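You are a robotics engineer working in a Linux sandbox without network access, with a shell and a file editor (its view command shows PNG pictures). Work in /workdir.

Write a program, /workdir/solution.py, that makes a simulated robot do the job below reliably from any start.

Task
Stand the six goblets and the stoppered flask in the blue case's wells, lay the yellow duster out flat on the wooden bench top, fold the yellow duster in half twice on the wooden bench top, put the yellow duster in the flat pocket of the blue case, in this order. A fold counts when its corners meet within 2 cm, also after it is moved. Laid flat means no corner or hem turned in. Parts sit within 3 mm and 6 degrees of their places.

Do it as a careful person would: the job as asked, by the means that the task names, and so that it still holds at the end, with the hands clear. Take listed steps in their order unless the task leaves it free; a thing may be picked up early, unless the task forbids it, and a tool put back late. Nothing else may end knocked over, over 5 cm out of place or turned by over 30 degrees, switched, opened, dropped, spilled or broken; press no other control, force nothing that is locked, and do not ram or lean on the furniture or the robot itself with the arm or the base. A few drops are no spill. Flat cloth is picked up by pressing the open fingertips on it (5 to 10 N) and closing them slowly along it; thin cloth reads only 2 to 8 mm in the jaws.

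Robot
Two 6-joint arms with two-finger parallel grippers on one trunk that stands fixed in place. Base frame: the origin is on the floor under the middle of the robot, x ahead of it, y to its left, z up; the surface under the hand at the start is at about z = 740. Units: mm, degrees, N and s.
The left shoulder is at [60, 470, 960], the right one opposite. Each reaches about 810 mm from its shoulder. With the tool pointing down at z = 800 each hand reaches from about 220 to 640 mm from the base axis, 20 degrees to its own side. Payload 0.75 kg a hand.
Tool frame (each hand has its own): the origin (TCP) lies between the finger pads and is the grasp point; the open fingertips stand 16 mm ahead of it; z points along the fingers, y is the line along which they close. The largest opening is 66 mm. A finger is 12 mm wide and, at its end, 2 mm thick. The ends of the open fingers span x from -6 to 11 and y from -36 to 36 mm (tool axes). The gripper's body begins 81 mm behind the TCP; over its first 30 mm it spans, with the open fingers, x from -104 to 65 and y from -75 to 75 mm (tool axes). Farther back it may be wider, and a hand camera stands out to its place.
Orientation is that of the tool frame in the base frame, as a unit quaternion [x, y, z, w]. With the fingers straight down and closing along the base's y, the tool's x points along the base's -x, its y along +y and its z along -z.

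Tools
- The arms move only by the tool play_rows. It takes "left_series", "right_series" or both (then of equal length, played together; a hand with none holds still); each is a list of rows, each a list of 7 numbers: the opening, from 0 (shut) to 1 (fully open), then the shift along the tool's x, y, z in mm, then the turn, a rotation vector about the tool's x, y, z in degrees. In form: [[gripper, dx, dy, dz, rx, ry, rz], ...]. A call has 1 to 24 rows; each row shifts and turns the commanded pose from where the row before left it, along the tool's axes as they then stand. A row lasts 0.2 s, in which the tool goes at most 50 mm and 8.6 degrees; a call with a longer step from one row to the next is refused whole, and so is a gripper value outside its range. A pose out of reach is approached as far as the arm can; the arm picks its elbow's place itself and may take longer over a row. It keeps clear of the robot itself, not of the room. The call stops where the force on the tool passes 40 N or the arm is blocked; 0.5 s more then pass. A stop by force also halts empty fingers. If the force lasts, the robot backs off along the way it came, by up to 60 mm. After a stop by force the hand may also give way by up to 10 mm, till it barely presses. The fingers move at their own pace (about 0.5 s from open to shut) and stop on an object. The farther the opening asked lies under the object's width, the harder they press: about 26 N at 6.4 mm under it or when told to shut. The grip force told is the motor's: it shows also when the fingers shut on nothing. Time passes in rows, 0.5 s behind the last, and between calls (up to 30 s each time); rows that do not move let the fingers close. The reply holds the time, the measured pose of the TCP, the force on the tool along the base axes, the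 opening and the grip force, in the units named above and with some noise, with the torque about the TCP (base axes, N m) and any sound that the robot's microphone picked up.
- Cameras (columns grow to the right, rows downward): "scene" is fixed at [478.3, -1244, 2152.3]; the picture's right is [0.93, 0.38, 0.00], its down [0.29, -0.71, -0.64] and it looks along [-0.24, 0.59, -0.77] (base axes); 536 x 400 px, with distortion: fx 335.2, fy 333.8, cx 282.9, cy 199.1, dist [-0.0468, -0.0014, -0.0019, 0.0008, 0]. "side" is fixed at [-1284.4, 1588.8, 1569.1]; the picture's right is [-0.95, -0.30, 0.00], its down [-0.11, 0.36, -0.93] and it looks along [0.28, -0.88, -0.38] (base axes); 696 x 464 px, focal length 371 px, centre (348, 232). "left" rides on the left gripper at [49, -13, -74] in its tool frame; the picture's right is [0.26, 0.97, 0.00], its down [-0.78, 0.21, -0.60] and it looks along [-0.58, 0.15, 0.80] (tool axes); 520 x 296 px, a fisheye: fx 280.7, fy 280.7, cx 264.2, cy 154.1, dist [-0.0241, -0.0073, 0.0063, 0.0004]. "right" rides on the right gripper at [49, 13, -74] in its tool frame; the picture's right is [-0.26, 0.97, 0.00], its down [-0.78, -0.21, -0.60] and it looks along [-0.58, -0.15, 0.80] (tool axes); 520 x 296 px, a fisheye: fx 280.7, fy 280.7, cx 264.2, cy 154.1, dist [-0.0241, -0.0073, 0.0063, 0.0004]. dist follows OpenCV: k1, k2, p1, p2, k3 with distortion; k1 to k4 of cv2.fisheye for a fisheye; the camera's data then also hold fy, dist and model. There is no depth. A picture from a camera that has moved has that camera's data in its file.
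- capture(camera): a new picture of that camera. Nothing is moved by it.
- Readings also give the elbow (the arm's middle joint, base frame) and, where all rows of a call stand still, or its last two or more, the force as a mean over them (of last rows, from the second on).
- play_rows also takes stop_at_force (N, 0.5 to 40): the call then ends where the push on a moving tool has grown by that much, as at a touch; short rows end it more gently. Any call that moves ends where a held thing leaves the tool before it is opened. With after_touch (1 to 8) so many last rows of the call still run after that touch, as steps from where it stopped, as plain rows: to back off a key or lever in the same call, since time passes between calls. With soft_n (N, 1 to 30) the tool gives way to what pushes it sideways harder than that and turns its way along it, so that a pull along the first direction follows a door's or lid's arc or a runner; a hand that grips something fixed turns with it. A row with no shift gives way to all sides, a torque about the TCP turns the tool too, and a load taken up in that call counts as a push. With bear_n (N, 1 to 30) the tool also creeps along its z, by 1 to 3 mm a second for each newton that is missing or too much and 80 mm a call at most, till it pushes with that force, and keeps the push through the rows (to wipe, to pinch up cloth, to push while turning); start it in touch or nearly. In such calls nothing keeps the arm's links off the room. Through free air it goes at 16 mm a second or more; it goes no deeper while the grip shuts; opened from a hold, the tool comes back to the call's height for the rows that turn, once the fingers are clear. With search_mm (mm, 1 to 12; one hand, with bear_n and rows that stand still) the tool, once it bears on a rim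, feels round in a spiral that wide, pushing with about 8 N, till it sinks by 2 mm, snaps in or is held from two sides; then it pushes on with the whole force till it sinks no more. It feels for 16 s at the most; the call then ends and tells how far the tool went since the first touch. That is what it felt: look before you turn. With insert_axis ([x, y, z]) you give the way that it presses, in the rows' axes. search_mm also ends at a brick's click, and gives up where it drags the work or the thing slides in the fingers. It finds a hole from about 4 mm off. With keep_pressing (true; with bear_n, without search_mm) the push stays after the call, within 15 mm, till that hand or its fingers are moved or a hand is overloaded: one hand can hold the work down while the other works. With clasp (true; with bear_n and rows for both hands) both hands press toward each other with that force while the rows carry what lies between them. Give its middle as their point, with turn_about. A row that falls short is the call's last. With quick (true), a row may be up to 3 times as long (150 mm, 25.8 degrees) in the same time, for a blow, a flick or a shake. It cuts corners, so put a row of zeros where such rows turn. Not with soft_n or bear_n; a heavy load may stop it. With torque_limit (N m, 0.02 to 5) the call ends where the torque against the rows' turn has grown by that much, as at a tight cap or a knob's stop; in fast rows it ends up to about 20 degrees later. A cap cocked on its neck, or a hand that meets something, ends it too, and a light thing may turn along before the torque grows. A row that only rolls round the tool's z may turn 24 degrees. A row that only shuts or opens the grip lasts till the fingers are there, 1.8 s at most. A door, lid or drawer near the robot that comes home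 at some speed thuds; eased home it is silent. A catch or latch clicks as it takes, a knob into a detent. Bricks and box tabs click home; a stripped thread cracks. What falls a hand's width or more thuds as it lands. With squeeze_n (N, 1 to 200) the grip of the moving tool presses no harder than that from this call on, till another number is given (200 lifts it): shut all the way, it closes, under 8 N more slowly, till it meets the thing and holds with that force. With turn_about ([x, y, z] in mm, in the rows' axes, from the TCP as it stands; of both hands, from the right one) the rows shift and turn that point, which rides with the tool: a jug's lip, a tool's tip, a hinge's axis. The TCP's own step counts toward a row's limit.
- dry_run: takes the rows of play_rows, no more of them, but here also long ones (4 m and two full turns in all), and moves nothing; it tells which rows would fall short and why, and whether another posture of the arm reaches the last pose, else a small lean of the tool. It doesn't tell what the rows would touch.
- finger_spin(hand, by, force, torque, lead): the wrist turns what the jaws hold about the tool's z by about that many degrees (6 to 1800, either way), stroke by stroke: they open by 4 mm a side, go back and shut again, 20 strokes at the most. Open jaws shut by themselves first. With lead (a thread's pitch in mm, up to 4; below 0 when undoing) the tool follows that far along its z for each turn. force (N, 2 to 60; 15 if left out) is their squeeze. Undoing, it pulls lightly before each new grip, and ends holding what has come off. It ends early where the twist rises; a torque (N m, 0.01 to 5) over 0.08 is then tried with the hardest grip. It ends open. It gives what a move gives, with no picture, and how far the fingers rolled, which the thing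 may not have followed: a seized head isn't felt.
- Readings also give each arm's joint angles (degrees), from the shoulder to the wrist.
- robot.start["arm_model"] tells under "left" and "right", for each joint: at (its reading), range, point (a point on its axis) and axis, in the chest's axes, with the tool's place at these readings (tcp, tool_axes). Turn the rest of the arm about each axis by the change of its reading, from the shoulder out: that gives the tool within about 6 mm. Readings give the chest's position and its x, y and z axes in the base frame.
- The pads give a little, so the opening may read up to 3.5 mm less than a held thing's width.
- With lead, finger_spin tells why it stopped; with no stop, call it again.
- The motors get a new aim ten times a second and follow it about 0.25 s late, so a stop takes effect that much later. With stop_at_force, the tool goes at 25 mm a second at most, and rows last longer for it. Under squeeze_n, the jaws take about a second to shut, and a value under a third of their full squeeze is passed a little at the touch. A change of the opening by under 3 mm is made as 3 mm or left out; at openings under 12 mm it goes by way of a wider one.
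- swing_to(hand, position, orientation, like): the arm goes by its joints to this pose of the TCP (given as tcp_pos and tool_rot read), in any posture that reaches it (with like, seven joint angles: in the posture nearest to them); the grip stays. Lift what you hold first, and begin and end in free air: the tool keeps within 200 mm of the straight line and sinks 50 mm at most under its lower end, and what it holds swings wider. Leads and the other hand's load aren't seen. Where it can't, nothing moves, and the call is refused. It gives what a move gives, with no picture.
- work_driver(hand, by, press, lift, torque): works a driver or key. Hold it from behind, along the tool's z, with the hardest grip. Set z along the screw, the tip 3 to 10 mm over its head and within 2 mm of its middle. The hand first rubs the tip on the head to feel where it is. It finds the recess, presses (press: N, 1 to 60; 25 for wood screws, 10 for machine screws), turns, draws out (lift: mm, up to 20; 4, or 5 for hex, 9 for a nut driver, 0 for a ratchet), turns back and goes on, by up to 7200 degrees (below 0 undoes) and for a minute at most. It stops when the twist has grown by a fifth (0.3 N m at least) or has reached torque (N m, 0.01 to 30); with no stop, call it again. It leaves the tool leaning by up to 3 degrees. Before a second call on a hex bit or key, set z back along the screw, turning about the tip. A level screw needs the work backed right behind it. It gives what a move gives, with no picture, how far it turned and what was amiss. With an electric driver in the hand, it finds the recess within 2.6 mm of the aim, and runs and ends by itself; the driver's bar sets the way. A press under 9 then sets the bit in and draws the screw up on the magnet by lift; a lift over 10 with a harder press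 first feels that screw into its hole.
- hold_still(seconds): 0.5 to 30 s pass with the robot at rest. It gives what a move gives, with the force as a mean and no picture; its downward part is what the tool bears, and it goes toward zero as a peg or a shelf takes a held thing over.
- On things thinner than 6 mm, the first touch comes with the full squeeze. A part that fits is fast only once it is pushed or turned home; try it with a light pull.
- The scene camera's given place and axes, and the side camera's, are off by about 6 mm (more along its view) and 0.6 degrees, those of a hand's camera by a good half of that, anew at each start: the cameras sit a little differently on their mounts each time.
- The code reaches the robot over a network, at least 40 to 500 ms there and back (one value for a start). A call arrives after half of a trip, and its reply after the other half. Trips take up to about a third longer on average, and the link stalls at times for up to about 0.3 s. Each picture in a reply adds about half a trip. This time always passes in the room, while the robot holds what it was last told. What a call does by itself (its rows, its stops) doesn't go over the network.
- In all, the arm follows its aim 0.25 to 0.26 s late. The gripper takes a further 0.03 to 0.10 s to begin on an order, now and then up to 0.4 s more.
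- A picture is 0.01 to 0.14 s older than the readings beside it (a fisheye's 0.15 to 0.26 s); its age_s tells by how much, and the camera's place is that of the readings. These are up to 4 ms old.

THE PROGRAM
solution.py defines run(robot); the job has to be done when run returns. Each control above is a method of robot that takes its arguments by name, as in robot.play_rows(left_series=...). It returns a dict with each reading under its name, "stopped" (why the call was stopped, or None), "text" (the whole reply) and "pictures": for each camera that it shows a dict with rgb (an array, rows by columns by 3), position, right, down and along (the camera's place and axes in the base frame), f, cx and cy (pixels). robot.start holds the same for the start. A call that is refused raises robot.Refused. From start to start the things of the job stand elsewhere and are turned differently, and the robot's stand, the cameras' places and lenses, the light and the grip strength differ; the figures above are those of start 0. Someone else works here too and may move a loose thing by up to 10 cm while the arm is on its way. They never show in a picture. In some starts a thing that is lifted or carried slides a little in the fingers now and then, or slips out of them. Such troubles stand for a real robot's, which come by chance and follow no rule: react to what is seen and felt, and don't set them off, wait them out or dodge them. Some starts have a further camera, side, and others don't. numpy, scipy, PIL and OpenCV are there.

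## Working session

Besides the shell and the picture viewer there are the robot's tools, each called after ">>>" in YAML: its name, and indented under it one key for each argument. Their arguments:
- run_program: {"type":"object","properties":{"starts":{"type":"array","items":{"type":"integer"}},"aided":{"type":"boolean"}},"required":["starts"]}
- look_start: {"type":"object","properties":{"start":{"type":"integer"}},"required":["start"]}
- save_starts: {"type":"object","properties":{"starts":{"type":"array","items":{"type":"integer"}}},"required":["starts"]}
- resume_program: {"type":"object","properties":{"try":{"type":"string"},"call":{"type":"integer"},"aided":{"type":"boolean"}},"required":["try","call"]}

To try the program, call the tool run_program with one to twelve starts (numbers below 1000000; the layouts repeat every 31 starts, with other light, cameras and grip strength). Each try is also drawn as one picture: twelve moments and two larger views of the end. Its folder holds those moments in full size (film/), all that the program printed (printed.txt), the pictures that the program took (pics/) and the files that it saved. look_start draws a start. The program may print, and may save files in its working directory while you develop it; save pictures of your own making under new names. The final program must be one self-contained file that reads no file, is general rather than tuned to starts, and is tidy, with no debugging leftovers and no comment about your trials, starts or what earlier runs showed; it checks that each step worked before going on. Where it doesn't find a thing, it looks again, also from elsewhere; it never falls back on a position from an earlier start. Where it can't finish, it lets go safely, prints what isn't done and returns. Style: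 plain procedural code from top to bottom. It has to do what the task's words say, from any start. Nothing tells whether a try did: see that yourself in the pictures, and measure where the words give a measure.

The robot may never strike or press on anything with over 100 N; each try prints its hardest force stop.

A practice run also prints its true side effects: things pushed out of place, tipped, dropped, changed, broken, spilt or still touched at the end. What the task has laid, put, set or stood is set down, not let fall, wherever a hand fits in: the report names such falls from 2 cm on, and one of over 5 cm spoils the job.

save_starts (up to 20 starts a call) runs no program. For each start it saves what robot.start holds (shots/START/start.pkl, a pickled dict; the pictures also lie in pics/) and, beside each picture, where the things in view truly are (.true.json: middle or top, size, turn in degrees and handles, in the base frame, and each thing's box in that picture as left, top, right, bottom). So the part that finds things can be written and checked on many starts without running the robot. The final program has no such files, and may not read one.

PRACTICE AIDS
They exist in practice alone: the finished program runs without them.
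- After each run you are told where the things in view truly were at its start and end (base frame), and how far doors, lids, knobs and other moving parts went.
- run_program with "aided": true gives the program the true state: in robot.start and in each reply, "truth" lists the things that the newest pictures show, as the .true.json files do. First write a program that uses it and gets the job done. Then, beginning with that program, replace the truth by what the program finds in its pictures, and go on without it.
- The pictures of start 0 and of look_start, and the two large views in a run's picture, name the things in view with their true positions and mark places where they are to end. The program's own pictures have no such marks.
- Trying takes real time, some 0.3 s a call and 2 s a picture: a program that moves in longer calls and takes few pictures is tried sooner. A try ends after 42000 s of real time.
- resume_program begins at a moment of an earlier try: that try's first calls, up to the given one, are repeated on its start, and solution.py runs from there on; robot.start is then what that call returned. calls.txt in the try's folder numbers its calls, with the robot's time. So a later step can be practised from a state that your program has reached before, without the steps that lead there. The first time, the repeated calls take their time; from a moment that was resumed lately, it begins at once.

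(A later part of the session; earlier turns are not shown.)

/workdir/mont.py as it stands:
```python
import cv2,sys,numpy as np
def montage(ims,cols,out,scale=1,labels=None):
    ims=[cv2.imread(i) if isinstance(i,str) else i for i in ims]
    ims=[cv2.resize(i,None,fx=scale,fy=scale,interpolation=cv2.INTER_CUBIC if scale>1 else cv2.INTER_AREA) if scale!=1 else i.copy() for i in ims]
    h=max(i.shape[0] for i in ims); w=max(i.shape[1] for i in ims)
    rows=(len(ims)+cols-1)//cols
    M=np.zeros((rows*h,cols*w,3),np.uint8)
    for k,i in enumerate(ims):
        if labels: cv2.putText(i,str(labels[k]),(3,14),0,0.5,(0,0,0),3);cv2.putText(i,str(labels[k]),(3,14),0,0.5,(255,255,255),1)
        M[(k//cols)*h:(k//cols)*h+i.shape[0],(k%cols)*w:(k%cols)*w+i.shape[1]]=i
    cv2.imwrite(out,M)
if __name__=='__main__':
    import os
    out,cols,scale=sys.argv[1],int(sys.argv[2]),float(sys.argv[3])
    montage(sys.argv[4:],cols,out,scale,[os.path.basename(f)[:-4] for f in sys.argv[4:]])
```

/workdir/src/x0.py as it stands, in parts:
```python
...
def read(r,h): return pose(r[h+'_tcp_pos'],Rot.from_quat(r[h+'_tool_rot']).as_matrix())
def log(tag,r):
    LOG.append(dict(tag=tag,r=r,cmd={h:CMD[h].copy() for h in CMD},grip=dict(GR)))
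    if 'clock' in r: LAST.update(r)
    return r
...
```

>>> run_program:
  starts: [1,3]
  aided: true

```text
start 1: the program ran to its end; ended at 45 s after 38 calls; force stops 0; side effects: none; picture: runs/004_start1/film.png
truly, at the start (base frame, mm): small goblet middle [306.0, -279.0, 782.0], turned 85.0 degrees; small goblet middle [332.0, -335.0, 782.0], turned 36.0 degrees; small goblet middle [401.0, -325.0, 782.0], turned -32.0 degrees; small goblet middle [515.0, -308.0, 782.0], turned -166.0 degrees; small goblet middle [401.0, -255.0, 782.0], turned -5.0 degrees; small goblet middle [467.0, -230.0, 782.0], turned 77.0 degrees; engraved flask middle [555.0, -225.0, 805.0], turned -90.0 degrees; flask stopper middle [560.0, -310.0, 773.0], turned -90.0 degrees; yellow duster middle [497.0, 329.0, 756.0], its own corners [[417.0, 279.0, 741.0], [420.0, 354.0, 750.0], [600.0, 387.0, 741.0], [507.0, 237.0, 747.0]], 28% lying open; wooden bench top top [630.0, 60.0, 740.0], turned 90.0 degrees; flat pocket of the blue case top [384.0, -67.0, 756.0], turned 90.0 degrees; goblet set board middle [445.0, -160.0, 753.0], turned -90.0 degrees; blue presentation case middle [445.0, -67.0, 767.0], turned -90.0 degrees
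truly, at the end (base frame, mm): small goblet middle [306.0, -279.0, 782.0], turned 85.0 degrees; small goblet middle [332.0, -335.0, 782.0], turned 36.0 degrees; small goblet middle [401.0, -325.0, 782.0], turned -32.0 degrees; small goblet middle [515.0, -308.0, 782.0], turned -166.0 degrees; small goblet middle [401.0, -255.0, 782.0], turned -5.0 degrees; small goblet middle [467.0, -230.0, 782.0], turned 77.0 degrees; engraved flask middle [555.0, -225.0, 805.0], turned -90.0 degrees; flask stopper middle [560.0, -310.0, 773.0], turned -90.0 degrees; yellow duster middle [497.0, 329.0, 756.0], its own corners [[417.0, 279.0, 741.0], [420.0, 354.0, 750.0], [600.0, 387.0, 741.0], [507.0, 237.0, 747.0]], 28% lying open; wooden bench top top [630.0, 60.0, 740.0], turned 90.0 degrees; flat pocket of the blue case top [384.0, -67.0, 756.0], turned 90.0 degrees; goblet set board middle [445.0, -160.0, 753.0], turned -90.0 degrees; blue presentation case middle [445.0, -67.0, 767.0], turned -90.0 degrees
clock: 34.2
left_tcp_pos: [328.6, 399.9, 998.1]
left_tool_rot: [-0.002, 1.0, -0.003, -0.001]
left_contact_force: [1.6, -0.6, -0.5]
left_torque: [0.01, -0.04, 0.01]
left_grip_width: 66.0
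left_finger_force: 0.0
left_joint angles: [14.3, -14.0, 0.0, 117.0, 0.4, 77.0, 14.4]
left_elbow: [46.1, 474.1, 1266.2]
right_tcp_pos: [331.6, -399.7, 995.1]
right_tool_rot: [0.0, 1.0, -0.004, -0.004]
right_contact_force: [9.6, 2.9, 1.1]
right_torque: [-0.02, -0.24, -0.02]
right_grip_width: 66.0
right_finger_force: 0.0
right_joint angles: [14.8, -12.9, 0.0, 116.5, -0.3, 76.9, 14.8]
right_elbow: [51.9, -472.1, 1266.0]
chest position: [-0.0, 0.0, 960.1]
chest axes: [[1.0, -0.0001, 0.0], [0.0001, 1.0, 0.0], [0.0, 0.0, 1.0]]
36.99268579483032

start 3: the program ran to its end; ended at 53 s after 32 calls; force stops 0; side effects: none; picture: runs/004_start3/film.png
truly, at the start (base frame, mm): small goblet middle [522.0, -309.0, 782.0], turned 81.0 degrees; small goblet middle [310.0, -241.0, 782.0], turned -147.0 degrees; small goblet middle [375.0, -161.0, 782.0], turned -26.0 degrees; small goblet middle [423.0, -244.0, 782.0], turned -159.0 degrees; small goblet middle [484.0, -172.0, 782.0], turned -30.0 degrees; small goblet middle [450.0, -302.0, 782.0], turned -76.0 degrees; engraved flask middle [555.0, -175.0, 805.0], turned -90.0 degrees; flask stopper middle [511.0, -257.0, 771.0], turned 36.0 degrees; yellow duster middle [518.0, 335.0, 757.0], its own corners [[425.0, 293.0, 741.0], [437.0, 372.0, 741.0], [604.0, 340.0, 741.0], [515.0, 242.0, 741.0]], 29% lying open; wooden bench top top [630.0, 110.0, 740.0], turned 90.0 degrees; flat pocket of the blue case top [384.0, -17.0, 756.0], turned 90.0 degrees; goblet set board middle [445.0, -110.0, 753.0], turned -90.0 degrees; blue presentation case middle [445.0, -17.0, 767.0], turned -90.0 degrees
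truly, at the end (base frame, mm): small goblet middle [522.0, -309.0, 782.0], turned 81.0 degrees; small goblet middle [310.0, -241.0, 782.0], turned -147.0 degrees; small goblet middle [375.0, -161.0, 782.0], turned -26.0 degrees; small goblet middle [423.0, -244.0, 782.0], turned -159.0 degrees; small goblet middle [484.0, -172.0, 782.0], turned -30.0 degrees; small goblet middle [450.0, -302.0, 782.0], turned -76.0 degrees; engraved flask middle [555.0, -175.0, 805.0], turned -90.0 degrees; yellow duster middle [518.0, 335.0, 757.0], its own corners [[425.0, 293.0, 741.0], [437.0, 372.0, 741.0], [604.0, 340.0, 741.0], [515.0, 242.0, 741.0]], 29% lying open; wooden bench top top [630.0, 110.0, 740.0], turned 90.0 degrees; flat pocket of the blue case top [384.0, -17.0, 756.0], turned 90.0 degrees; goblet set board middle [445.0, -110.0, 753.0], turned -90.0 degrees
clock: 34.7
left_tcp_pos: [329.3, 400.7, 999.9]
left_tool_rot: [0.0, 1.0, -0.002, -0.004]
left_contact_force: [3.2, -0.5, 0.3]
left_torque: [0.07, 0.02, -0.01]
left_grip_width: 65.9
left_finger_force: 0.0
left_joint angles: [14.2, -13.7, 0.0, 116.3, 0.3, 77.8, 14.1]
left_elbow: [46.9, 472.9, 1266.0]
right_tcp_pos: [332.1, -399.7, 995.1]
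right_tool_rot: [0.001, 1.0, -0.003, -0.007]
right_contact_force: [10.2, 2.0, 0.5]
right_torque: [0.03, -0.31, -0.02]
right_grip_width: 65.9
right_finger_force: 0.1
right_joint angles: [14.6, -12.6, 0.0, 116.3, -0.1, 77.2, 14.6]
right_elbow: [53.1, -471.9, 1266.1]
chest position: [-0.0, 0.1, 960.0]
chest axes: [[1.0, -0.0001, 0.0], [0.0001, 1.0, 0.0], [0.0, 0.0, 1.0]]
38.4663188457489
```

```bash
cd /workdir; ls runs; ls runs/*start1/pics | wc -l
```

```text
003_start0
004_start1
004_start3
42
```

```bash
cd /workdir; ls runs/004_start1/pics/*.png | tr '\n' ' '; python3 mont.py v/a.png 3 1 $(ls runs/004_start1/pics/*.png | grep -v 000_ | head -18); python3 - <<'E'
import pickle,cv2
L=pickle.load(open('runs/004_start1/log.pkl','rb'))
for e in L:
    if e['tag']=='leaflet':
        im=e['r']['pictures']['right']['rgb'][::-1,::-1,::-1]
        cv2.imwrite('v/b.png',cv2.resize(im,None,fx=2.5,fy=2.5,interpolation=cv2.INTER_CUBIC))
E
```

```text
runs/004_start1/pics/000_left.png runs/004_start1/pics/000_right.png runs/004_start1/pics/000_scene.png runs/004_start1/pics/000_side.png runs/004_start1/pics/003_right.png runs/004_start1/pics/006_right.png runs/004_start1/pics/008_right.png runs/004_start1/pics/010_right.png runs/004_start1/pics/013_right.png runs/004_start1/pics/015_right.png runs/004_start1/pics/017_right.png runs/004_start1/pics/020_right.png runs/004_start1/pics/022_right.png runs/004_start1/pics/024_right.png runs/004_start1/pics/027_right.png runs/004_start1/pics/029_right.png runs/004_start1/pics/033_right.png runs/004_start1/pics/036_left.png runs/004_start1/pics/039_left.png runs/004_start1/pics/041_left.png runs/004_start1/pics/043_left.png 
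```

View /workdir/v/a.png

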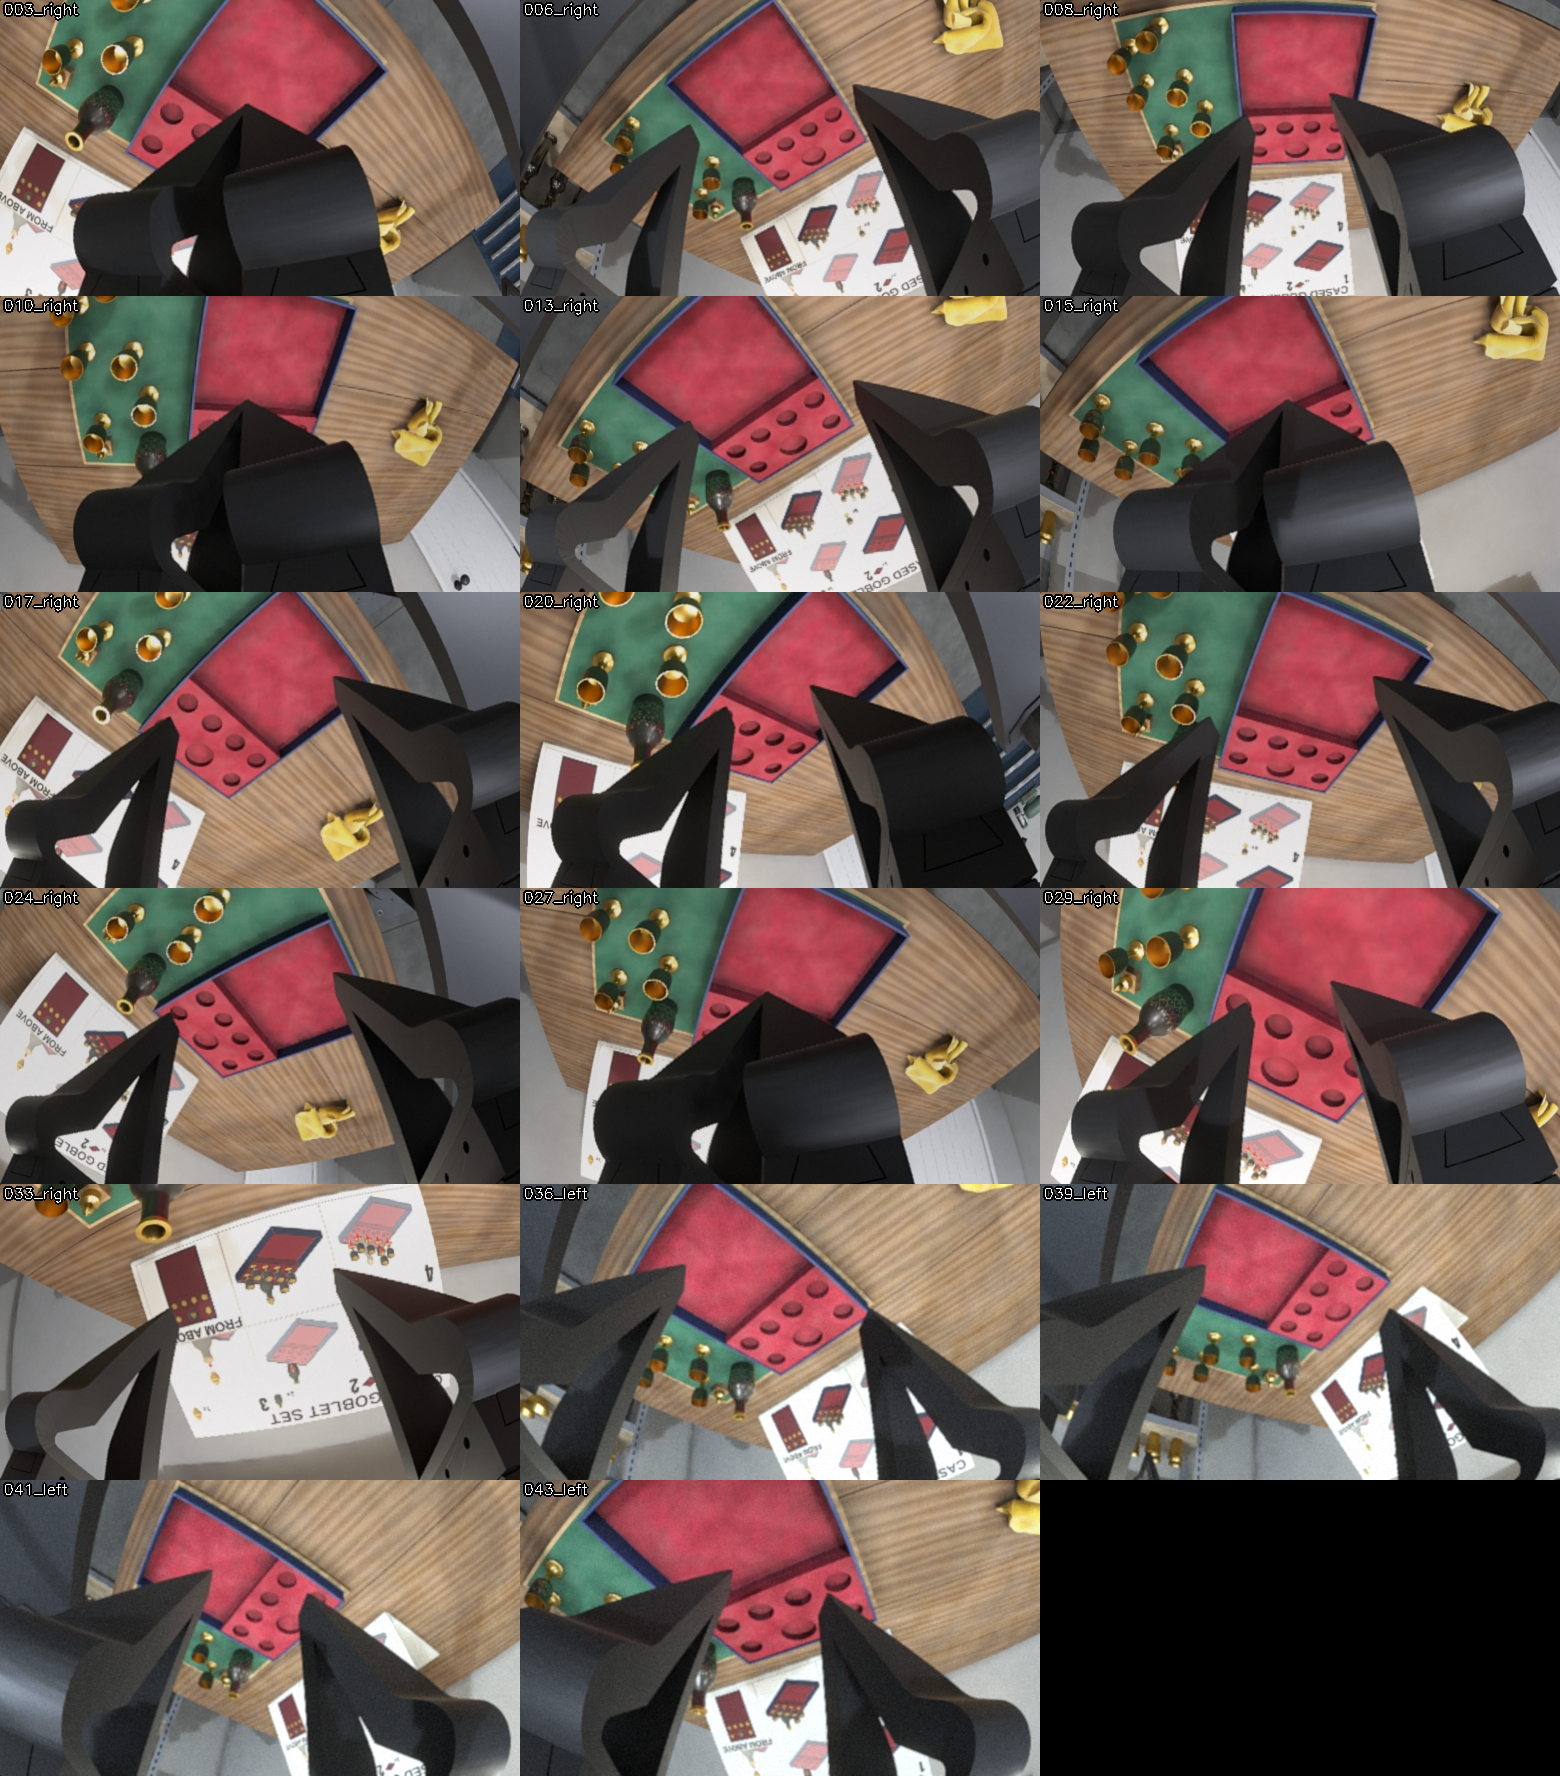

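View /workdir/v/b.png

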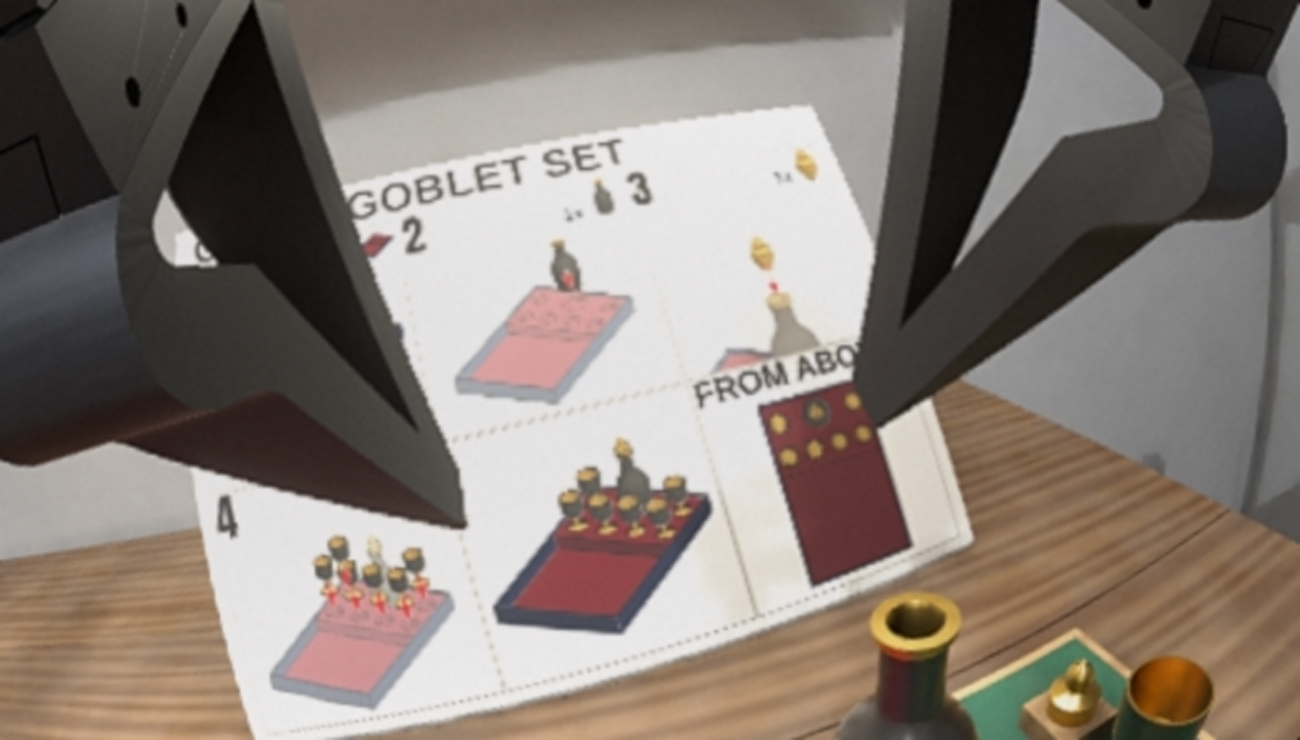

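```bash
cd /workdir
cat > geo.py <<'E'
import numpy as np, cv2, pickle
from scipy.spatial.transform import Rotation as Rot
def campose(p):
    T=np.eye(4); R=np.array([p['right'],p['down'],p['along']]).T; u,_,vt=np.linalg.svd(R); T[:3,:3]=u@vt; T[:3,3]=p['position']; return T
def project(p,T,X):
    c=(np.asarray(X,float)-T[:3,3])@T[:3,:3]
    r=np.hypot(c[...,0],c[...,1])+1e-9; th=np.arctan2(r,c[...,2]); k=p['dist']; t2=th*th
    d=th*(1+t2*(k[0]+t2*(k[1]+t2*(k[2]+t2*k[3]))))/r
    return np.stack([p['f']*d*c[...,0]+p['cx'],p['fy']*d*c[...,1]+p['cy']],-1)
def rays(p,T,uv):
    uv=np.asarray(uv,float); x=(uv[...,0]-p['cx'])/p['f']; y=(uv[...,1]-p['cy'])/p['fy']; d=np.hypot(x,y)+1e-9; th=d.copy(); k=p['dist']
    for _ in range(6):
        t2=th*th; th=d/(1+t2*(k[0]+t2*(k[1]+t2*(k[2]+t2*k[3]))))
    return np.stack([np.sin(th)*x/d,np.sin(th)*y/d,np.cos(th)],-1)@T[:3,:3].T
def seg(a,b,n=30): return np.linspace(a,b,n)
def rect(x0,x1,y0,y1,z,n=30):
    c=[(x0,y0,z),(x1,y0,z),(x1,y1,z),(x0,y1,z)]
    return np.vstack([seg(c[i],c[(i+1)%4],n) for i in range(4)])
def draw(im,uv,s,col=(0,255,255),r=1):
    for u,v in uv.reshape(-1,2):
        if abs(u)<5000 and abs(v)<5000: cv2.circle(im,(int(((u+.5)*s-.5)*8),int(((v+.5)*s-.5)*8)),r*8,col,-1,cv2.LINE_AA,3)
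def big(p,s): return cv2.resize(p['rgb'][:,:,::-1],None,fx=s,fy=s,interpolation=cv2.INTER_CUBIC)
def pics(run):
    L=pickle.load(open(run+'/log.pkl','rb')); out=[]; last=None
    for e in L:
        if 'clock' in e['r']: last=e
        if e['tag']!='start':
            for c,p in e['r'].get('pictures',{}).items(): out.append((c,p,last,e))
    return L,out
E
python3 - <<'E'
from geo import *; from mont import *
L,P=pics('runs/004_start1')
ims=[]
for i in (1,4,9,11):
    c,p,last,e=P[i]; im=big(p,1.5)
    draw(im,project(p,campose(p),rect(290,600,-167,33,782)),1.5); ims.append(im)
montage(ims,2,'v/a.png')
c,p,_,_=P[11]; cv2.imwrite('v/b.png',big(p,4)[0:1000,150:1900])
E
```

```text
(no output)
```

View /workdir/v/a.png

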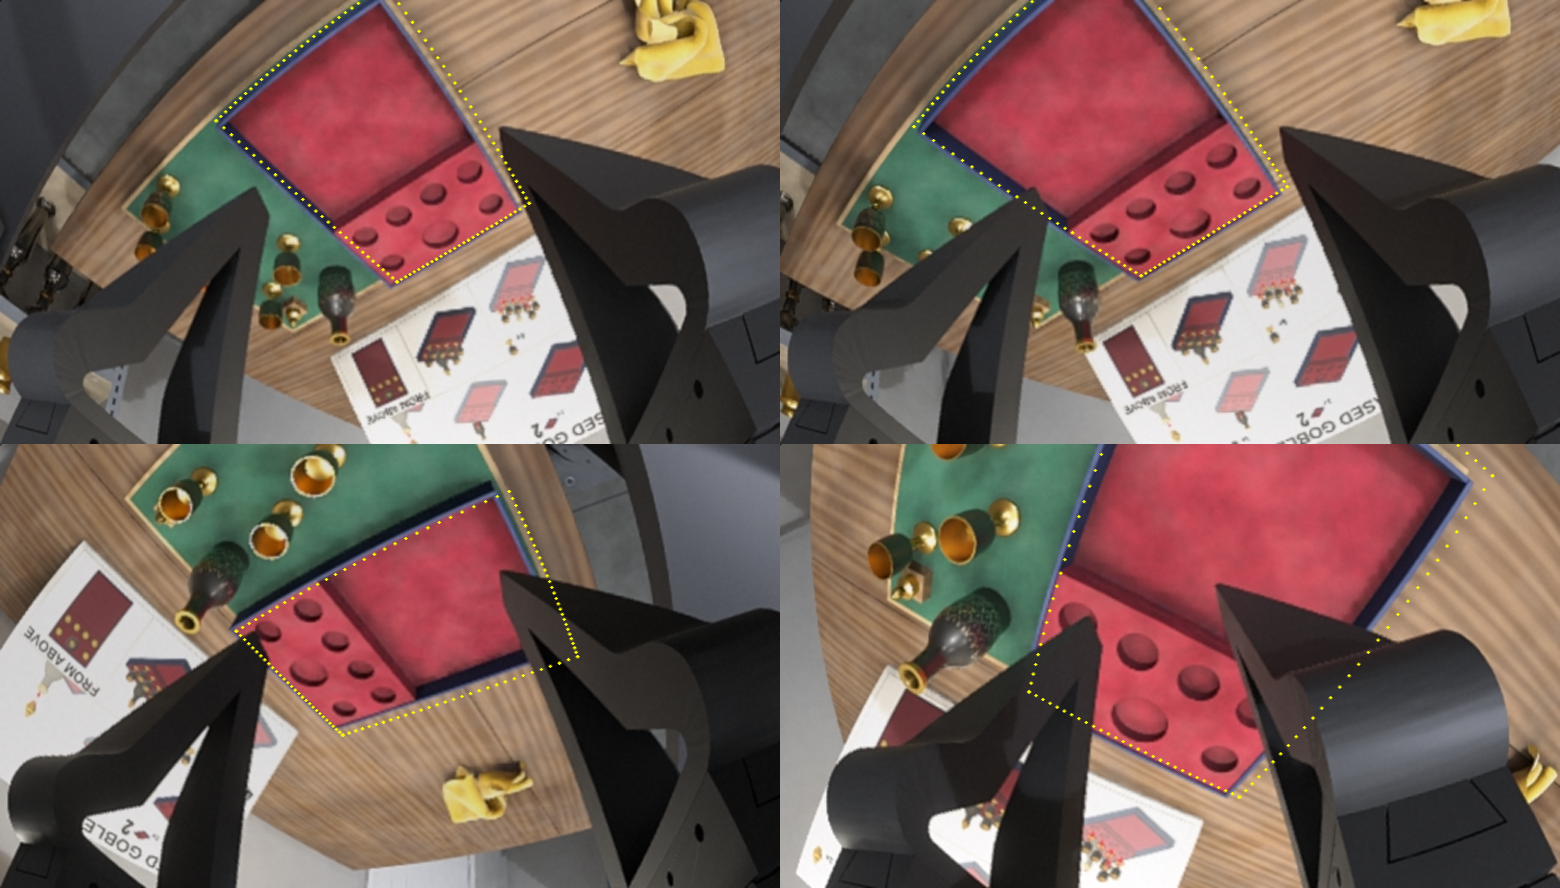

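View /workdir/v/b.png

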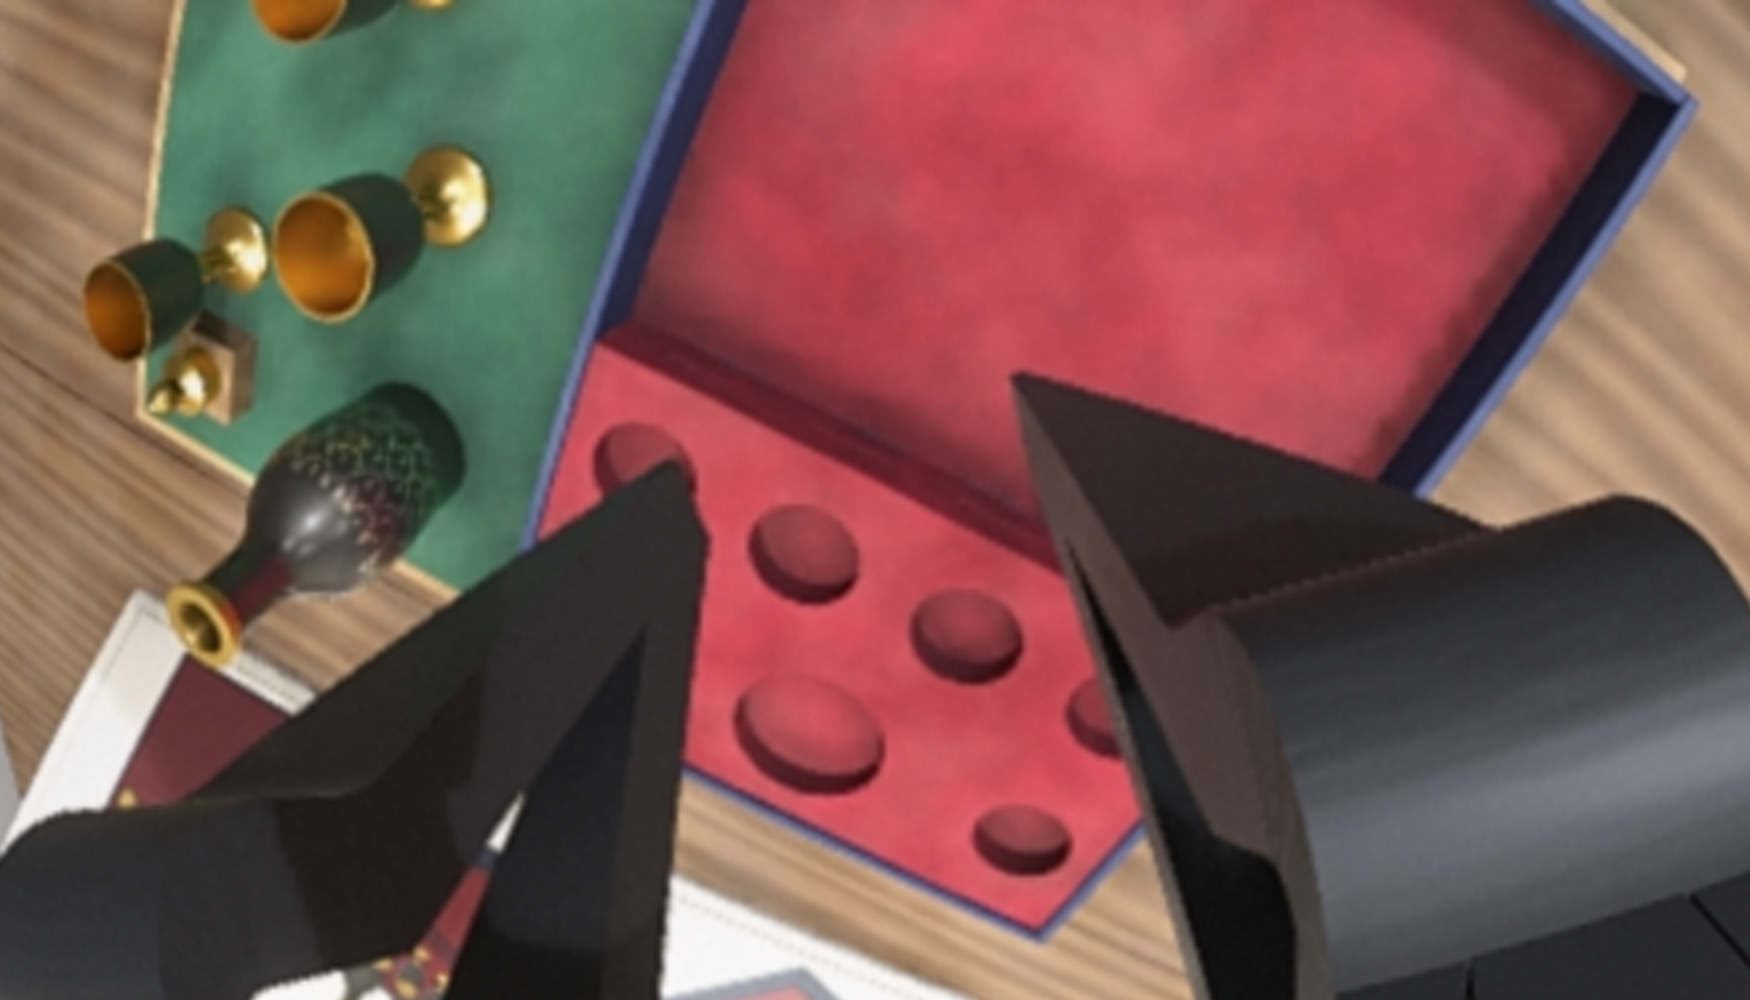

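```bash
cd /workdir; cat > trk.py <<'E'
from geo import *
from scipy.ndimage import map_coordinates, gaussian_filter1d
from scipy.optimize import least_squares
COL=dict(top=(85,100,160),wall=(25,25,50),red=(195,65,85),dred=(110,35,50),green=(65,130,95),tan=(190,150,100),wood=(160,122,88))
G0=dict(t=5.,zi=778.,xi=29.,x1=58.,x2=115.,ya=22.5,yb=67.5,yc=67.5,rg=14.5,rf=20.,gx=160.,gy=-288.,zb=752.,xf=115.)
def model(G,cam):
    """points, tangents-normals, colours on the minus and plus side, visibility"""
    E=[]
    def line(a,b,nrm,c0,c1,vis=True,step=8,name=''):
        a=np.array(a,float);b=np.array(b,float);n=step
        X=a+(b-a)*((np.arange(n)+.5)/n)[:,None]*0.94+0.03*(b-a)
        E.append((X,np.tile((b-a)/np.linalg.norm(b-a),(n,1)),np.tile(np.array(nrm,float),(n,1)),np.tile(COL[c0],(n,1)),np.tile(COL[c1],(n,1)),np.full(n,vis),[name]*n))
    t=G['t'];zi=G['zi'];xi=G['xi']
    for sy in (-1,1):
        out=(cam[1]*sy-100)/(cam[2]-782)
        line((-155,100*sy,782),(155,100*sy,782),(0,sy,0),'top','wall' if out>0.1 else ('green' if sy<0 else 'wood'),out>0.1 or out<0.0,40,'rimo')
        line((-150,(100-t)*sy,782),(xi,(100-t)*sy,782),(0,sy,0),'wall' if out<-0.1 else 'red','top',out<-0.12 or out>-0.02,22,'rimi')
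        line((xi,(100-t)*sy,782),(150,(100-t)*sy,782),(0,sy,0),'red','top',out>-0.15,16,'rimi')
        line((-150,(100-t)*sy,756),(xi-15,(100-t)*sy,756),(0,sy,0),'dred','wall',out<-0.2,18,'floor')
    for sx in (-1,1):
        out=(cam[0]*sx-155)/(cam[2]-782)
        line((155*sx,-100,782),(155*sx,100,782),(sx,0,0),'top','wall' if out>0.1 else 'wood',out>0.1 or out<-0.5 or (out<0 and sx<0),26,'rimo')
        line(((155-t)*sx,-95,782),((155-t)*sx,95,782),(sx,0,0),'wall' if (out<-0.1 and sx<0) else 'red','top',out>-0.02 or (out<-0.12 and sx<0) or (sx>0 and out>-0.3),26,'rimi')
    line((xi,-92,zi),(xi,92,zi),(1,0,0),'dred','red',cam[0]<xi-20,24,'step')
    line((-155,-100,752),(155,-100,752),(0,1,0),'green','wall',(-cam[1]-100)/(cam[2]-782)>0.15,30,'foot')
    line((-G['gx'],G['gy'],G['zb']),(G['gx'],G['gy'],G['zb']),(0,1,0),'tan','green',True,40,'board')
    for sx in (-1,1): line((G['gx']*sx,G['gy'],G['zb']),(G['gx']*sx,-125,G['zb']),(sx,0,0),'green','tan',True,22,'board')
    for x,y,r in wells(G):
        n=16;a=np.arange(n)*2*np.pi/n; N=np.stack([np.cos(a),np.sin(a),0*a],1); X=[x,y,zi]+r*N
        v=(X-cam); v/=np.linalg.norm(v,axis=1)[:,None]
        E.append((X,np.stack([-np.sin(a),np.cos(a),0*a],1),N,np.tile(COL['dred'],(n,1)),np.tile(COL['red'],(n,1)),np.full(n,True),['well']*n))
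    return [np.concatenate([e[i] for e in E]) for i in range(7)]
def wells(G): return [(G['x1'],s*G[k],G['rg']) for s,k in((-1,'yb'),(-1,'ya'),(1,'ya'),(1,'yb'))]+[(G['x2'],-G['yc'],G['rg']),(G['x2'],G['yc'],G['rg']),(G['xf'],0,G['rf'])]
def chroma(c): 
    c=np.asarray(c,float)+8; return c/c.sum(-1,keepdims=True)
def measure(p,T,G,reach,use=None):
    X,Tn,N,c0,c1,vis,name=model(G,T[:3,3])
    if use: vis=vis&np.isin(name,use)
    uv=project(p,T,X); t=project(p,T,X+Tn)-uv; n=np.stack([-t[:,1],t[:,0]],1); n/=np.linalg.norm(n,axis=1)[:,None]
    n*=np.sign(((project(p,T,X+N)-uv)*n).sum(1))[:,None]
    H,W=p['rgb'].shape[:2]
    ok=vis&(uv[:,0]>3)&(uv[:,0]<W-4)&(uv[:,1]>3)&(uv[:,1]<H-4)
    idx=np.where(ok)[0]; uv,n,c0,c1=uv[ok],n[ok],c0[ok],c1[ok]
    s=np.arange(-reach-2,reach+2.1,0.5); tt=np.stack([n[:,1],-n[:,0]],1)
    im=p['rgb'].astype(np.float32); prof=0
    for k in(-1,0,1):
        Q=(uv[:,None]+s[None,:,None]*n[:,None]+k*tt[:,None]).astype(np.float32)
        prof=prof+cv2.remap(im,Q[...,0],Q[...,1],cv2.INTER_LINEAR,borderMode=cv2.BORDER_REPLICATE)/3
    d=(c1-c0).astype(float); d/=np.linalg.norm(d,axis=1)[:,None]
    g=gaussian_filter1d((prof*d[:,None]).sum(-1),1.3,axis=1,order=1)*2
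    A,B=prof[:,:-8],prof[:,8:]; g=g[:,4:-4]; s=s[4:-4]
    mis=np.maximum(np.linalg.norm(chroma(A)-chroma(c0)[:,None],axis=-1),np.linalg.norm(chroma(B)-chroma(c1)[:,None],axis=-1))
    peak=np.zeros_like(g,bool); peak[:,1:-1]=(g[:,1:-1]>=g[:,:-2])&(g[:,1:-1]>g[:,2:])
    sc=np.where(peak&(mis<0.15),g*np.exp(-(mis/0.15)**2),0)
    j=sc.argmax(1); r=np.arange(len(j)); good=sc[r,j]>2.5; j=np.clip(j,1,len(s)-2)
    a,b,c=g[r,j-1],g[r,j],g[r,j+1]; off=s[j]+0.25*(a-c)/np.minimum(a-2*b+c,-1e-6)
    return idx[good],(uv+off[:,None]*n)[good],n[good],X[idx[good]],name[idx[good]]
def bump(T,x):
    U=T.copy(); U[:3,:3]=Rot.from_rotvec(x[3:6],degrees=True).as_matrix()@T[:3,:3]; U[:3,3]+=x[:3]; return U
def track(p,T0,G,use=None,reaches=(22,14,8,4,2.5,2)):
    x=np.zeros(6)
    for reach in reaches:
        m=measure(p,bump(T0,x),G,reach,use); idx,q,n,X,name=m
        f=lambda x:np.r_[((project(p,bump(T0,x),X)-q)*n).sum(1),x[:3]/30,x[3:]/10]
        x=least_squares(f,x,loss='cauchy',f_scale=max(0.4,reach/6)).x
    res=f(x)[:-6]
    return bump(T0,x),m,res,x
def rectify(p,T,z,x0,x1,y0,y1,s):
    xx,yy=np.meshgrid(np.arange(x0,x1,1/s),np.arange(y0,y1,1/s),indexing='ij'); uv=project(p,T,np.stack([xx,yy,0*xx+z],-1)).astype(np.float32)
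    return cv2.remap(p['rgb'][:,:,::-1].copy(),uv[...,0],uv[...,1],cv2.INTER_CUBIC)
E
python3 - <<'E'
from trk import *; from mont import *
L,P=pics('runs/004_start1')
ims=[];rs=[]
for i in (1,4,8,9,11,16):
    c,p,last,e=P[i]; im=big(p,1.5); T=campose(p); T[:3,3]-=[445,-67,0]
    T,m,res,x=track(p,T,G0,['rimo','rimi','floor','foot'])
    print(len(res),np.median(abs(res)),x.round(1))
    draw(im,project(p,T,model(G0,T[:3,3])[0]),1.5); draw(im,m[1],1.5,(255,0,255)); ims.append(im)
    r=rectify(p,T,778,0,170,-110,110,2.3); 
    for k in range(0,220,20): r[:,int((k+10)*2.3)]=128
    for k in range(0,170,20): r[int(k*2.3)]=128
    rs.append(r)
montage(ims[:4],2,'v/a.png');montage(rs,3,'v/b.png')
E
```

```text
161 0.12654300340360733 [ -2.7 -15.5  11.4   3.3   0.8   1. ]
149 0.18398146424890266 [ -4.3 -18.5  14.7   4.3   0.7   0.7]
117 0.21983681149690748 [-10.8   8.6   4.9  -0.7  -0.1   0.1]
139 0.17079149088514417 [-8.8  6.7 20.1 -1.2  0.1  0.3]
116 0.43770437414179086 [-11.2   3.1   0.1   0.6  -0.1   0.2]
97 0.13279428323920772 [  4.4 -21.3  11.3   6.9  -2.1  -2.1]
```

View /workdir/v/b.png

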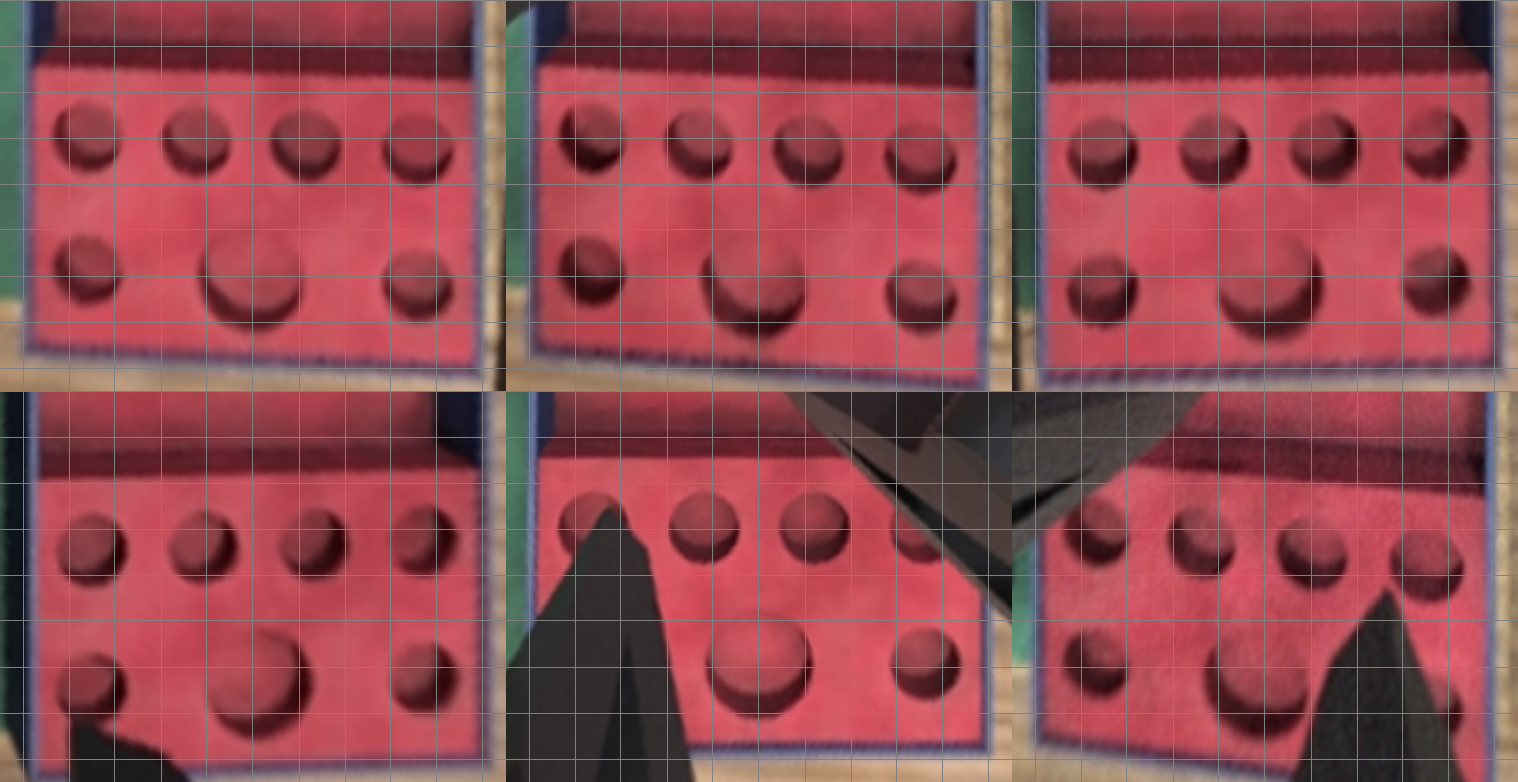

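```bash
cd /workdir; python3 - <<'E'
import re
s=open('trk.py').read()
s=s.replace("G0=dict(t=5.,zi=778.,xi=29.,x1=58.,x2=115.,ya=22.5,yb=67.5,yc=67.5,rg=14.5,rf=20.,gx=160.,gy=-288.,zb=752.,xf=115.)","G0=dict(t=5.,zi=778.,xi=29.,x1=60.,x2=118.,ya=24.,yb=72.,yc=72.,rg=15.,rf=23.,gx=160.,gy=-288.,zb=752.,xf=118.)")
s=s.replace("""    mis=np.maximum(np.linalg.norm(chroma(A)-chroma(c0)[:,None],axis=-1),np.linalg.norm(chroma(B)-chroma(c1)[:,None],axis=-1))
""","""    w0=np.where((c0==COL['top']).all(1)|(c0==COL['tan']).all(1),0.4,1)[:,None]; w1=np.where((c1==COL['top']).all(1)|(c1==COL['tan']).all(1),0.4,1)[:,None]
    mis=np.maximum(w0*np.linalg.norm(chroma(A)-chroma(c0)[:,None],axis=-1),w1*np.linalg.norm(chroma(B)-chroma(c1)[:,None],axis=-1))
""")
open('trk.py','w').write(s)
E
cat > ba.py <<'E'
from trk import *; from mont import *
import sys
from scipy.sparse import lil_matrix
V=[]
for run,cy in (('runs/004_start1',-67),('runs/004_start3',-17)):
    L,P=pics(run)
    for c,p,last,e in P:
        if e['tag']=='leaflet': continue
        T=campose(p); T[:3,3]-=[445,cy,0]
        T,m,res,x=track(p,T,G0); V.append([p,T,c,x,len(res),np.median(abs(res))])
G=dict(G0); keys=list(G)
for it in range(3):
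    M=[]
    for v in V:
        v[1],m,res,_=track(v[0],v[1],G,reaches=(4,2.5)); M.append(m)
    def f(z):
        g=dict(zip(keys,z[:len(keys)])); out=[]
        for k,(v,m) in enumerate(zip(V,M)):
            X=model(g,v[1][:3,3])[0][m[0]]
            out.append(((project(v[0],bump(v[1],z[len(keys)+6*k:][:6]),X)-m[1])*m[2]).sum(1))
        return np.concatenate(out+[[(g['zb']-752)*0.3]])
    z0=np.r_[[G[k] for k in keys],np.zeros(6*len(V))]
    S=lil_matrix((len(f(z0)),len(z0)),dtype=int); S[:,:len(keys)]=1; a=0
    for k,m in enumerate(M): S[a:a+len(m[0]),len(keys)+6*k:len(keys)+6*k+6]=1; a+=len(m[0])
    r=least_squares(f,z0,loss='cauchy',f_scale=0.4,jac_sparsity=S,max_nfev=12,x_scale='jac')
    G=dict(zip(keys,r.x[:len(keys)])); print({k:round(float(v),2) for k,v in G.items()},np.median(abs(r.fun)))
names=np.concatenate([m[4] for m in M])
for n in set(names): print(n,(names==n).sum(),np.median(r.fun[:-1][names==n]).round(2),np.median(abs(r.fun[:-1][names==n])).round(2))
for v in V: print(v[2],v[3].round(1),v[4],round(v[5],2))
ims=[]
for k in (1,11,13,20):
    v=V[k];im=big(v[0],1.5);draw(im,M[k][1],1.5,(0,255,255)); ims.append(im)
montage(ims,2,'v/a.png')
E
time python3 ba.py
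```

```text
{'t': 4.22, 'zi': 778.44, 'xi': 29.57, 'x1': 59.79, 'x2': 117.95, 'ya': 23.93, 'yb': 71.79, 'yc': 71.92, 'rg': 15.08, 'rf': 23.31, 'gx': 159.35, 'gy': -287.81, 'zb': 752.16, 'xf': 117.74} 0.1902669062124808
{'t': 4.0, 'zi': 778.59, 'xi': 29.77, 'x1': 59.91, 'x2': 117.89, 'ya': 23.97, 'yb': 71.92, 'yc': 71.96, 'rg': 15.08, 'rf': 23.25, 'gx': 158.94, 'gy': -287.61, 'zb': 752.1, 'xf': 117.65} 0.1467309126000274
{'t': 3.93, 'zi': 778.61, 'xi': 29.88, 'x1': 60.0, 'x2': 117.92, 'ya': 23.99, 'yb': 71.98, 'yc': 71.99, 'rg': 15.09, 'rf': 23.24, 'gx': 158.79, 'gy': -287.39, 'zb': 751.97, 'xf': 117.69} 0.13435416392793176
foot 103 -0.29 0.29
step 542 0.02 0.1
floor 397 -0.68 0.68
rimi 1546 0.05 0.11
rimo 2278 -0.02 0.14
well 2327 0.02 0.13
board 935 -0.0 0.11
right [-3.8  2.6  5.9  0.5  0.9  0.4] 192 0.27
right [-2.8  4.3  2.9  0.5  0.7  0.9] 409 0.16
right [-5.6  6.3  5.7  0.   1.   0.3] 321 0.23
right [-4.5  7.9  7.4  0.1  0.6  0.2] 165 0.21
right [-4.5  3.6  1.8  0.2  0.6  0.7] 335 0.21
right [-2.   7.6  2.6 -0.2  1.2  0. ] 209 0.27
right [-10.4   4.    4.3   0.5  -0.1   0.3] 283 0.23
right [-9.5 -0.3  6.3  0.8 -0.3 -0.4] 290 0.19
right [-7.4  5.3  4.5  0.1  0.7 -0. ] 329 0.25
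right [-9.7  0.2  5.7  0.5  0.3  0.2] 360 0.16
right [-6.2  5.4  4.5 -0.1  0.9  0.1] 218 0.39
right [-10.4   3.5   0.5   0.5   0.    0.3] 245 0.3
left [  1.   -1.4 -11.    1.5  -3.   -1.2] 324 0.27
left [  1.9  -0.4 -12.6   1.1  -2.9  -0.9] 354 0.31
left [-3.3 -7.8 -4.4  2.9 -2.5 -0.5] 310 0.24
left [ 0.8  1.5 -5.4  1.3 -2.6 -1.9] 257 0.24
right [ 5.6 -1.6  1.2 -4.3  0.1  2. ] 190 0.33
right [ 7.2 -6.  -2.  -4.3 -1.1  1.4] 291 0.15
right [ 7.9 -0.5 -0.1 -4.8  0.2  2.3] 140 0.2
right [ 2.8  0.2  1.6 -4.2  0.   1.6] 285 0.18
right [ 3.6 -3.6 -2.2 -3.4  0.4  3.4] 243 0.22
right [ 8.  -3.8  0.4 -4.5 -0.7  1.8] 321 0.22
right [ 6.2 -3.1  4.3 -4.3  0.4  2. ] 353 0.17
right [10.5 -1.9  1.9 -4.9 -0.2  1.8] 167 0.26
left [-2.5  2.3 -2.7 -0.3  1.   0.4] 188 0.22
left [ -3.2   1.2 -10.7  -0.1   0.6   0.9] 324 0.21
left [ -4.8   0.5 -10.8  -0.1   0.6   0.9] 373 0.27
left [-7.5 -4.4 -0.8  0.7  0.5  0.7] 335 0.28
left [-1.7  2.2 -6.8  0.1  0.9  1. ] 224 0.24
real	0m21.957s
user	0m21.700s
sys	0m0.151s
```

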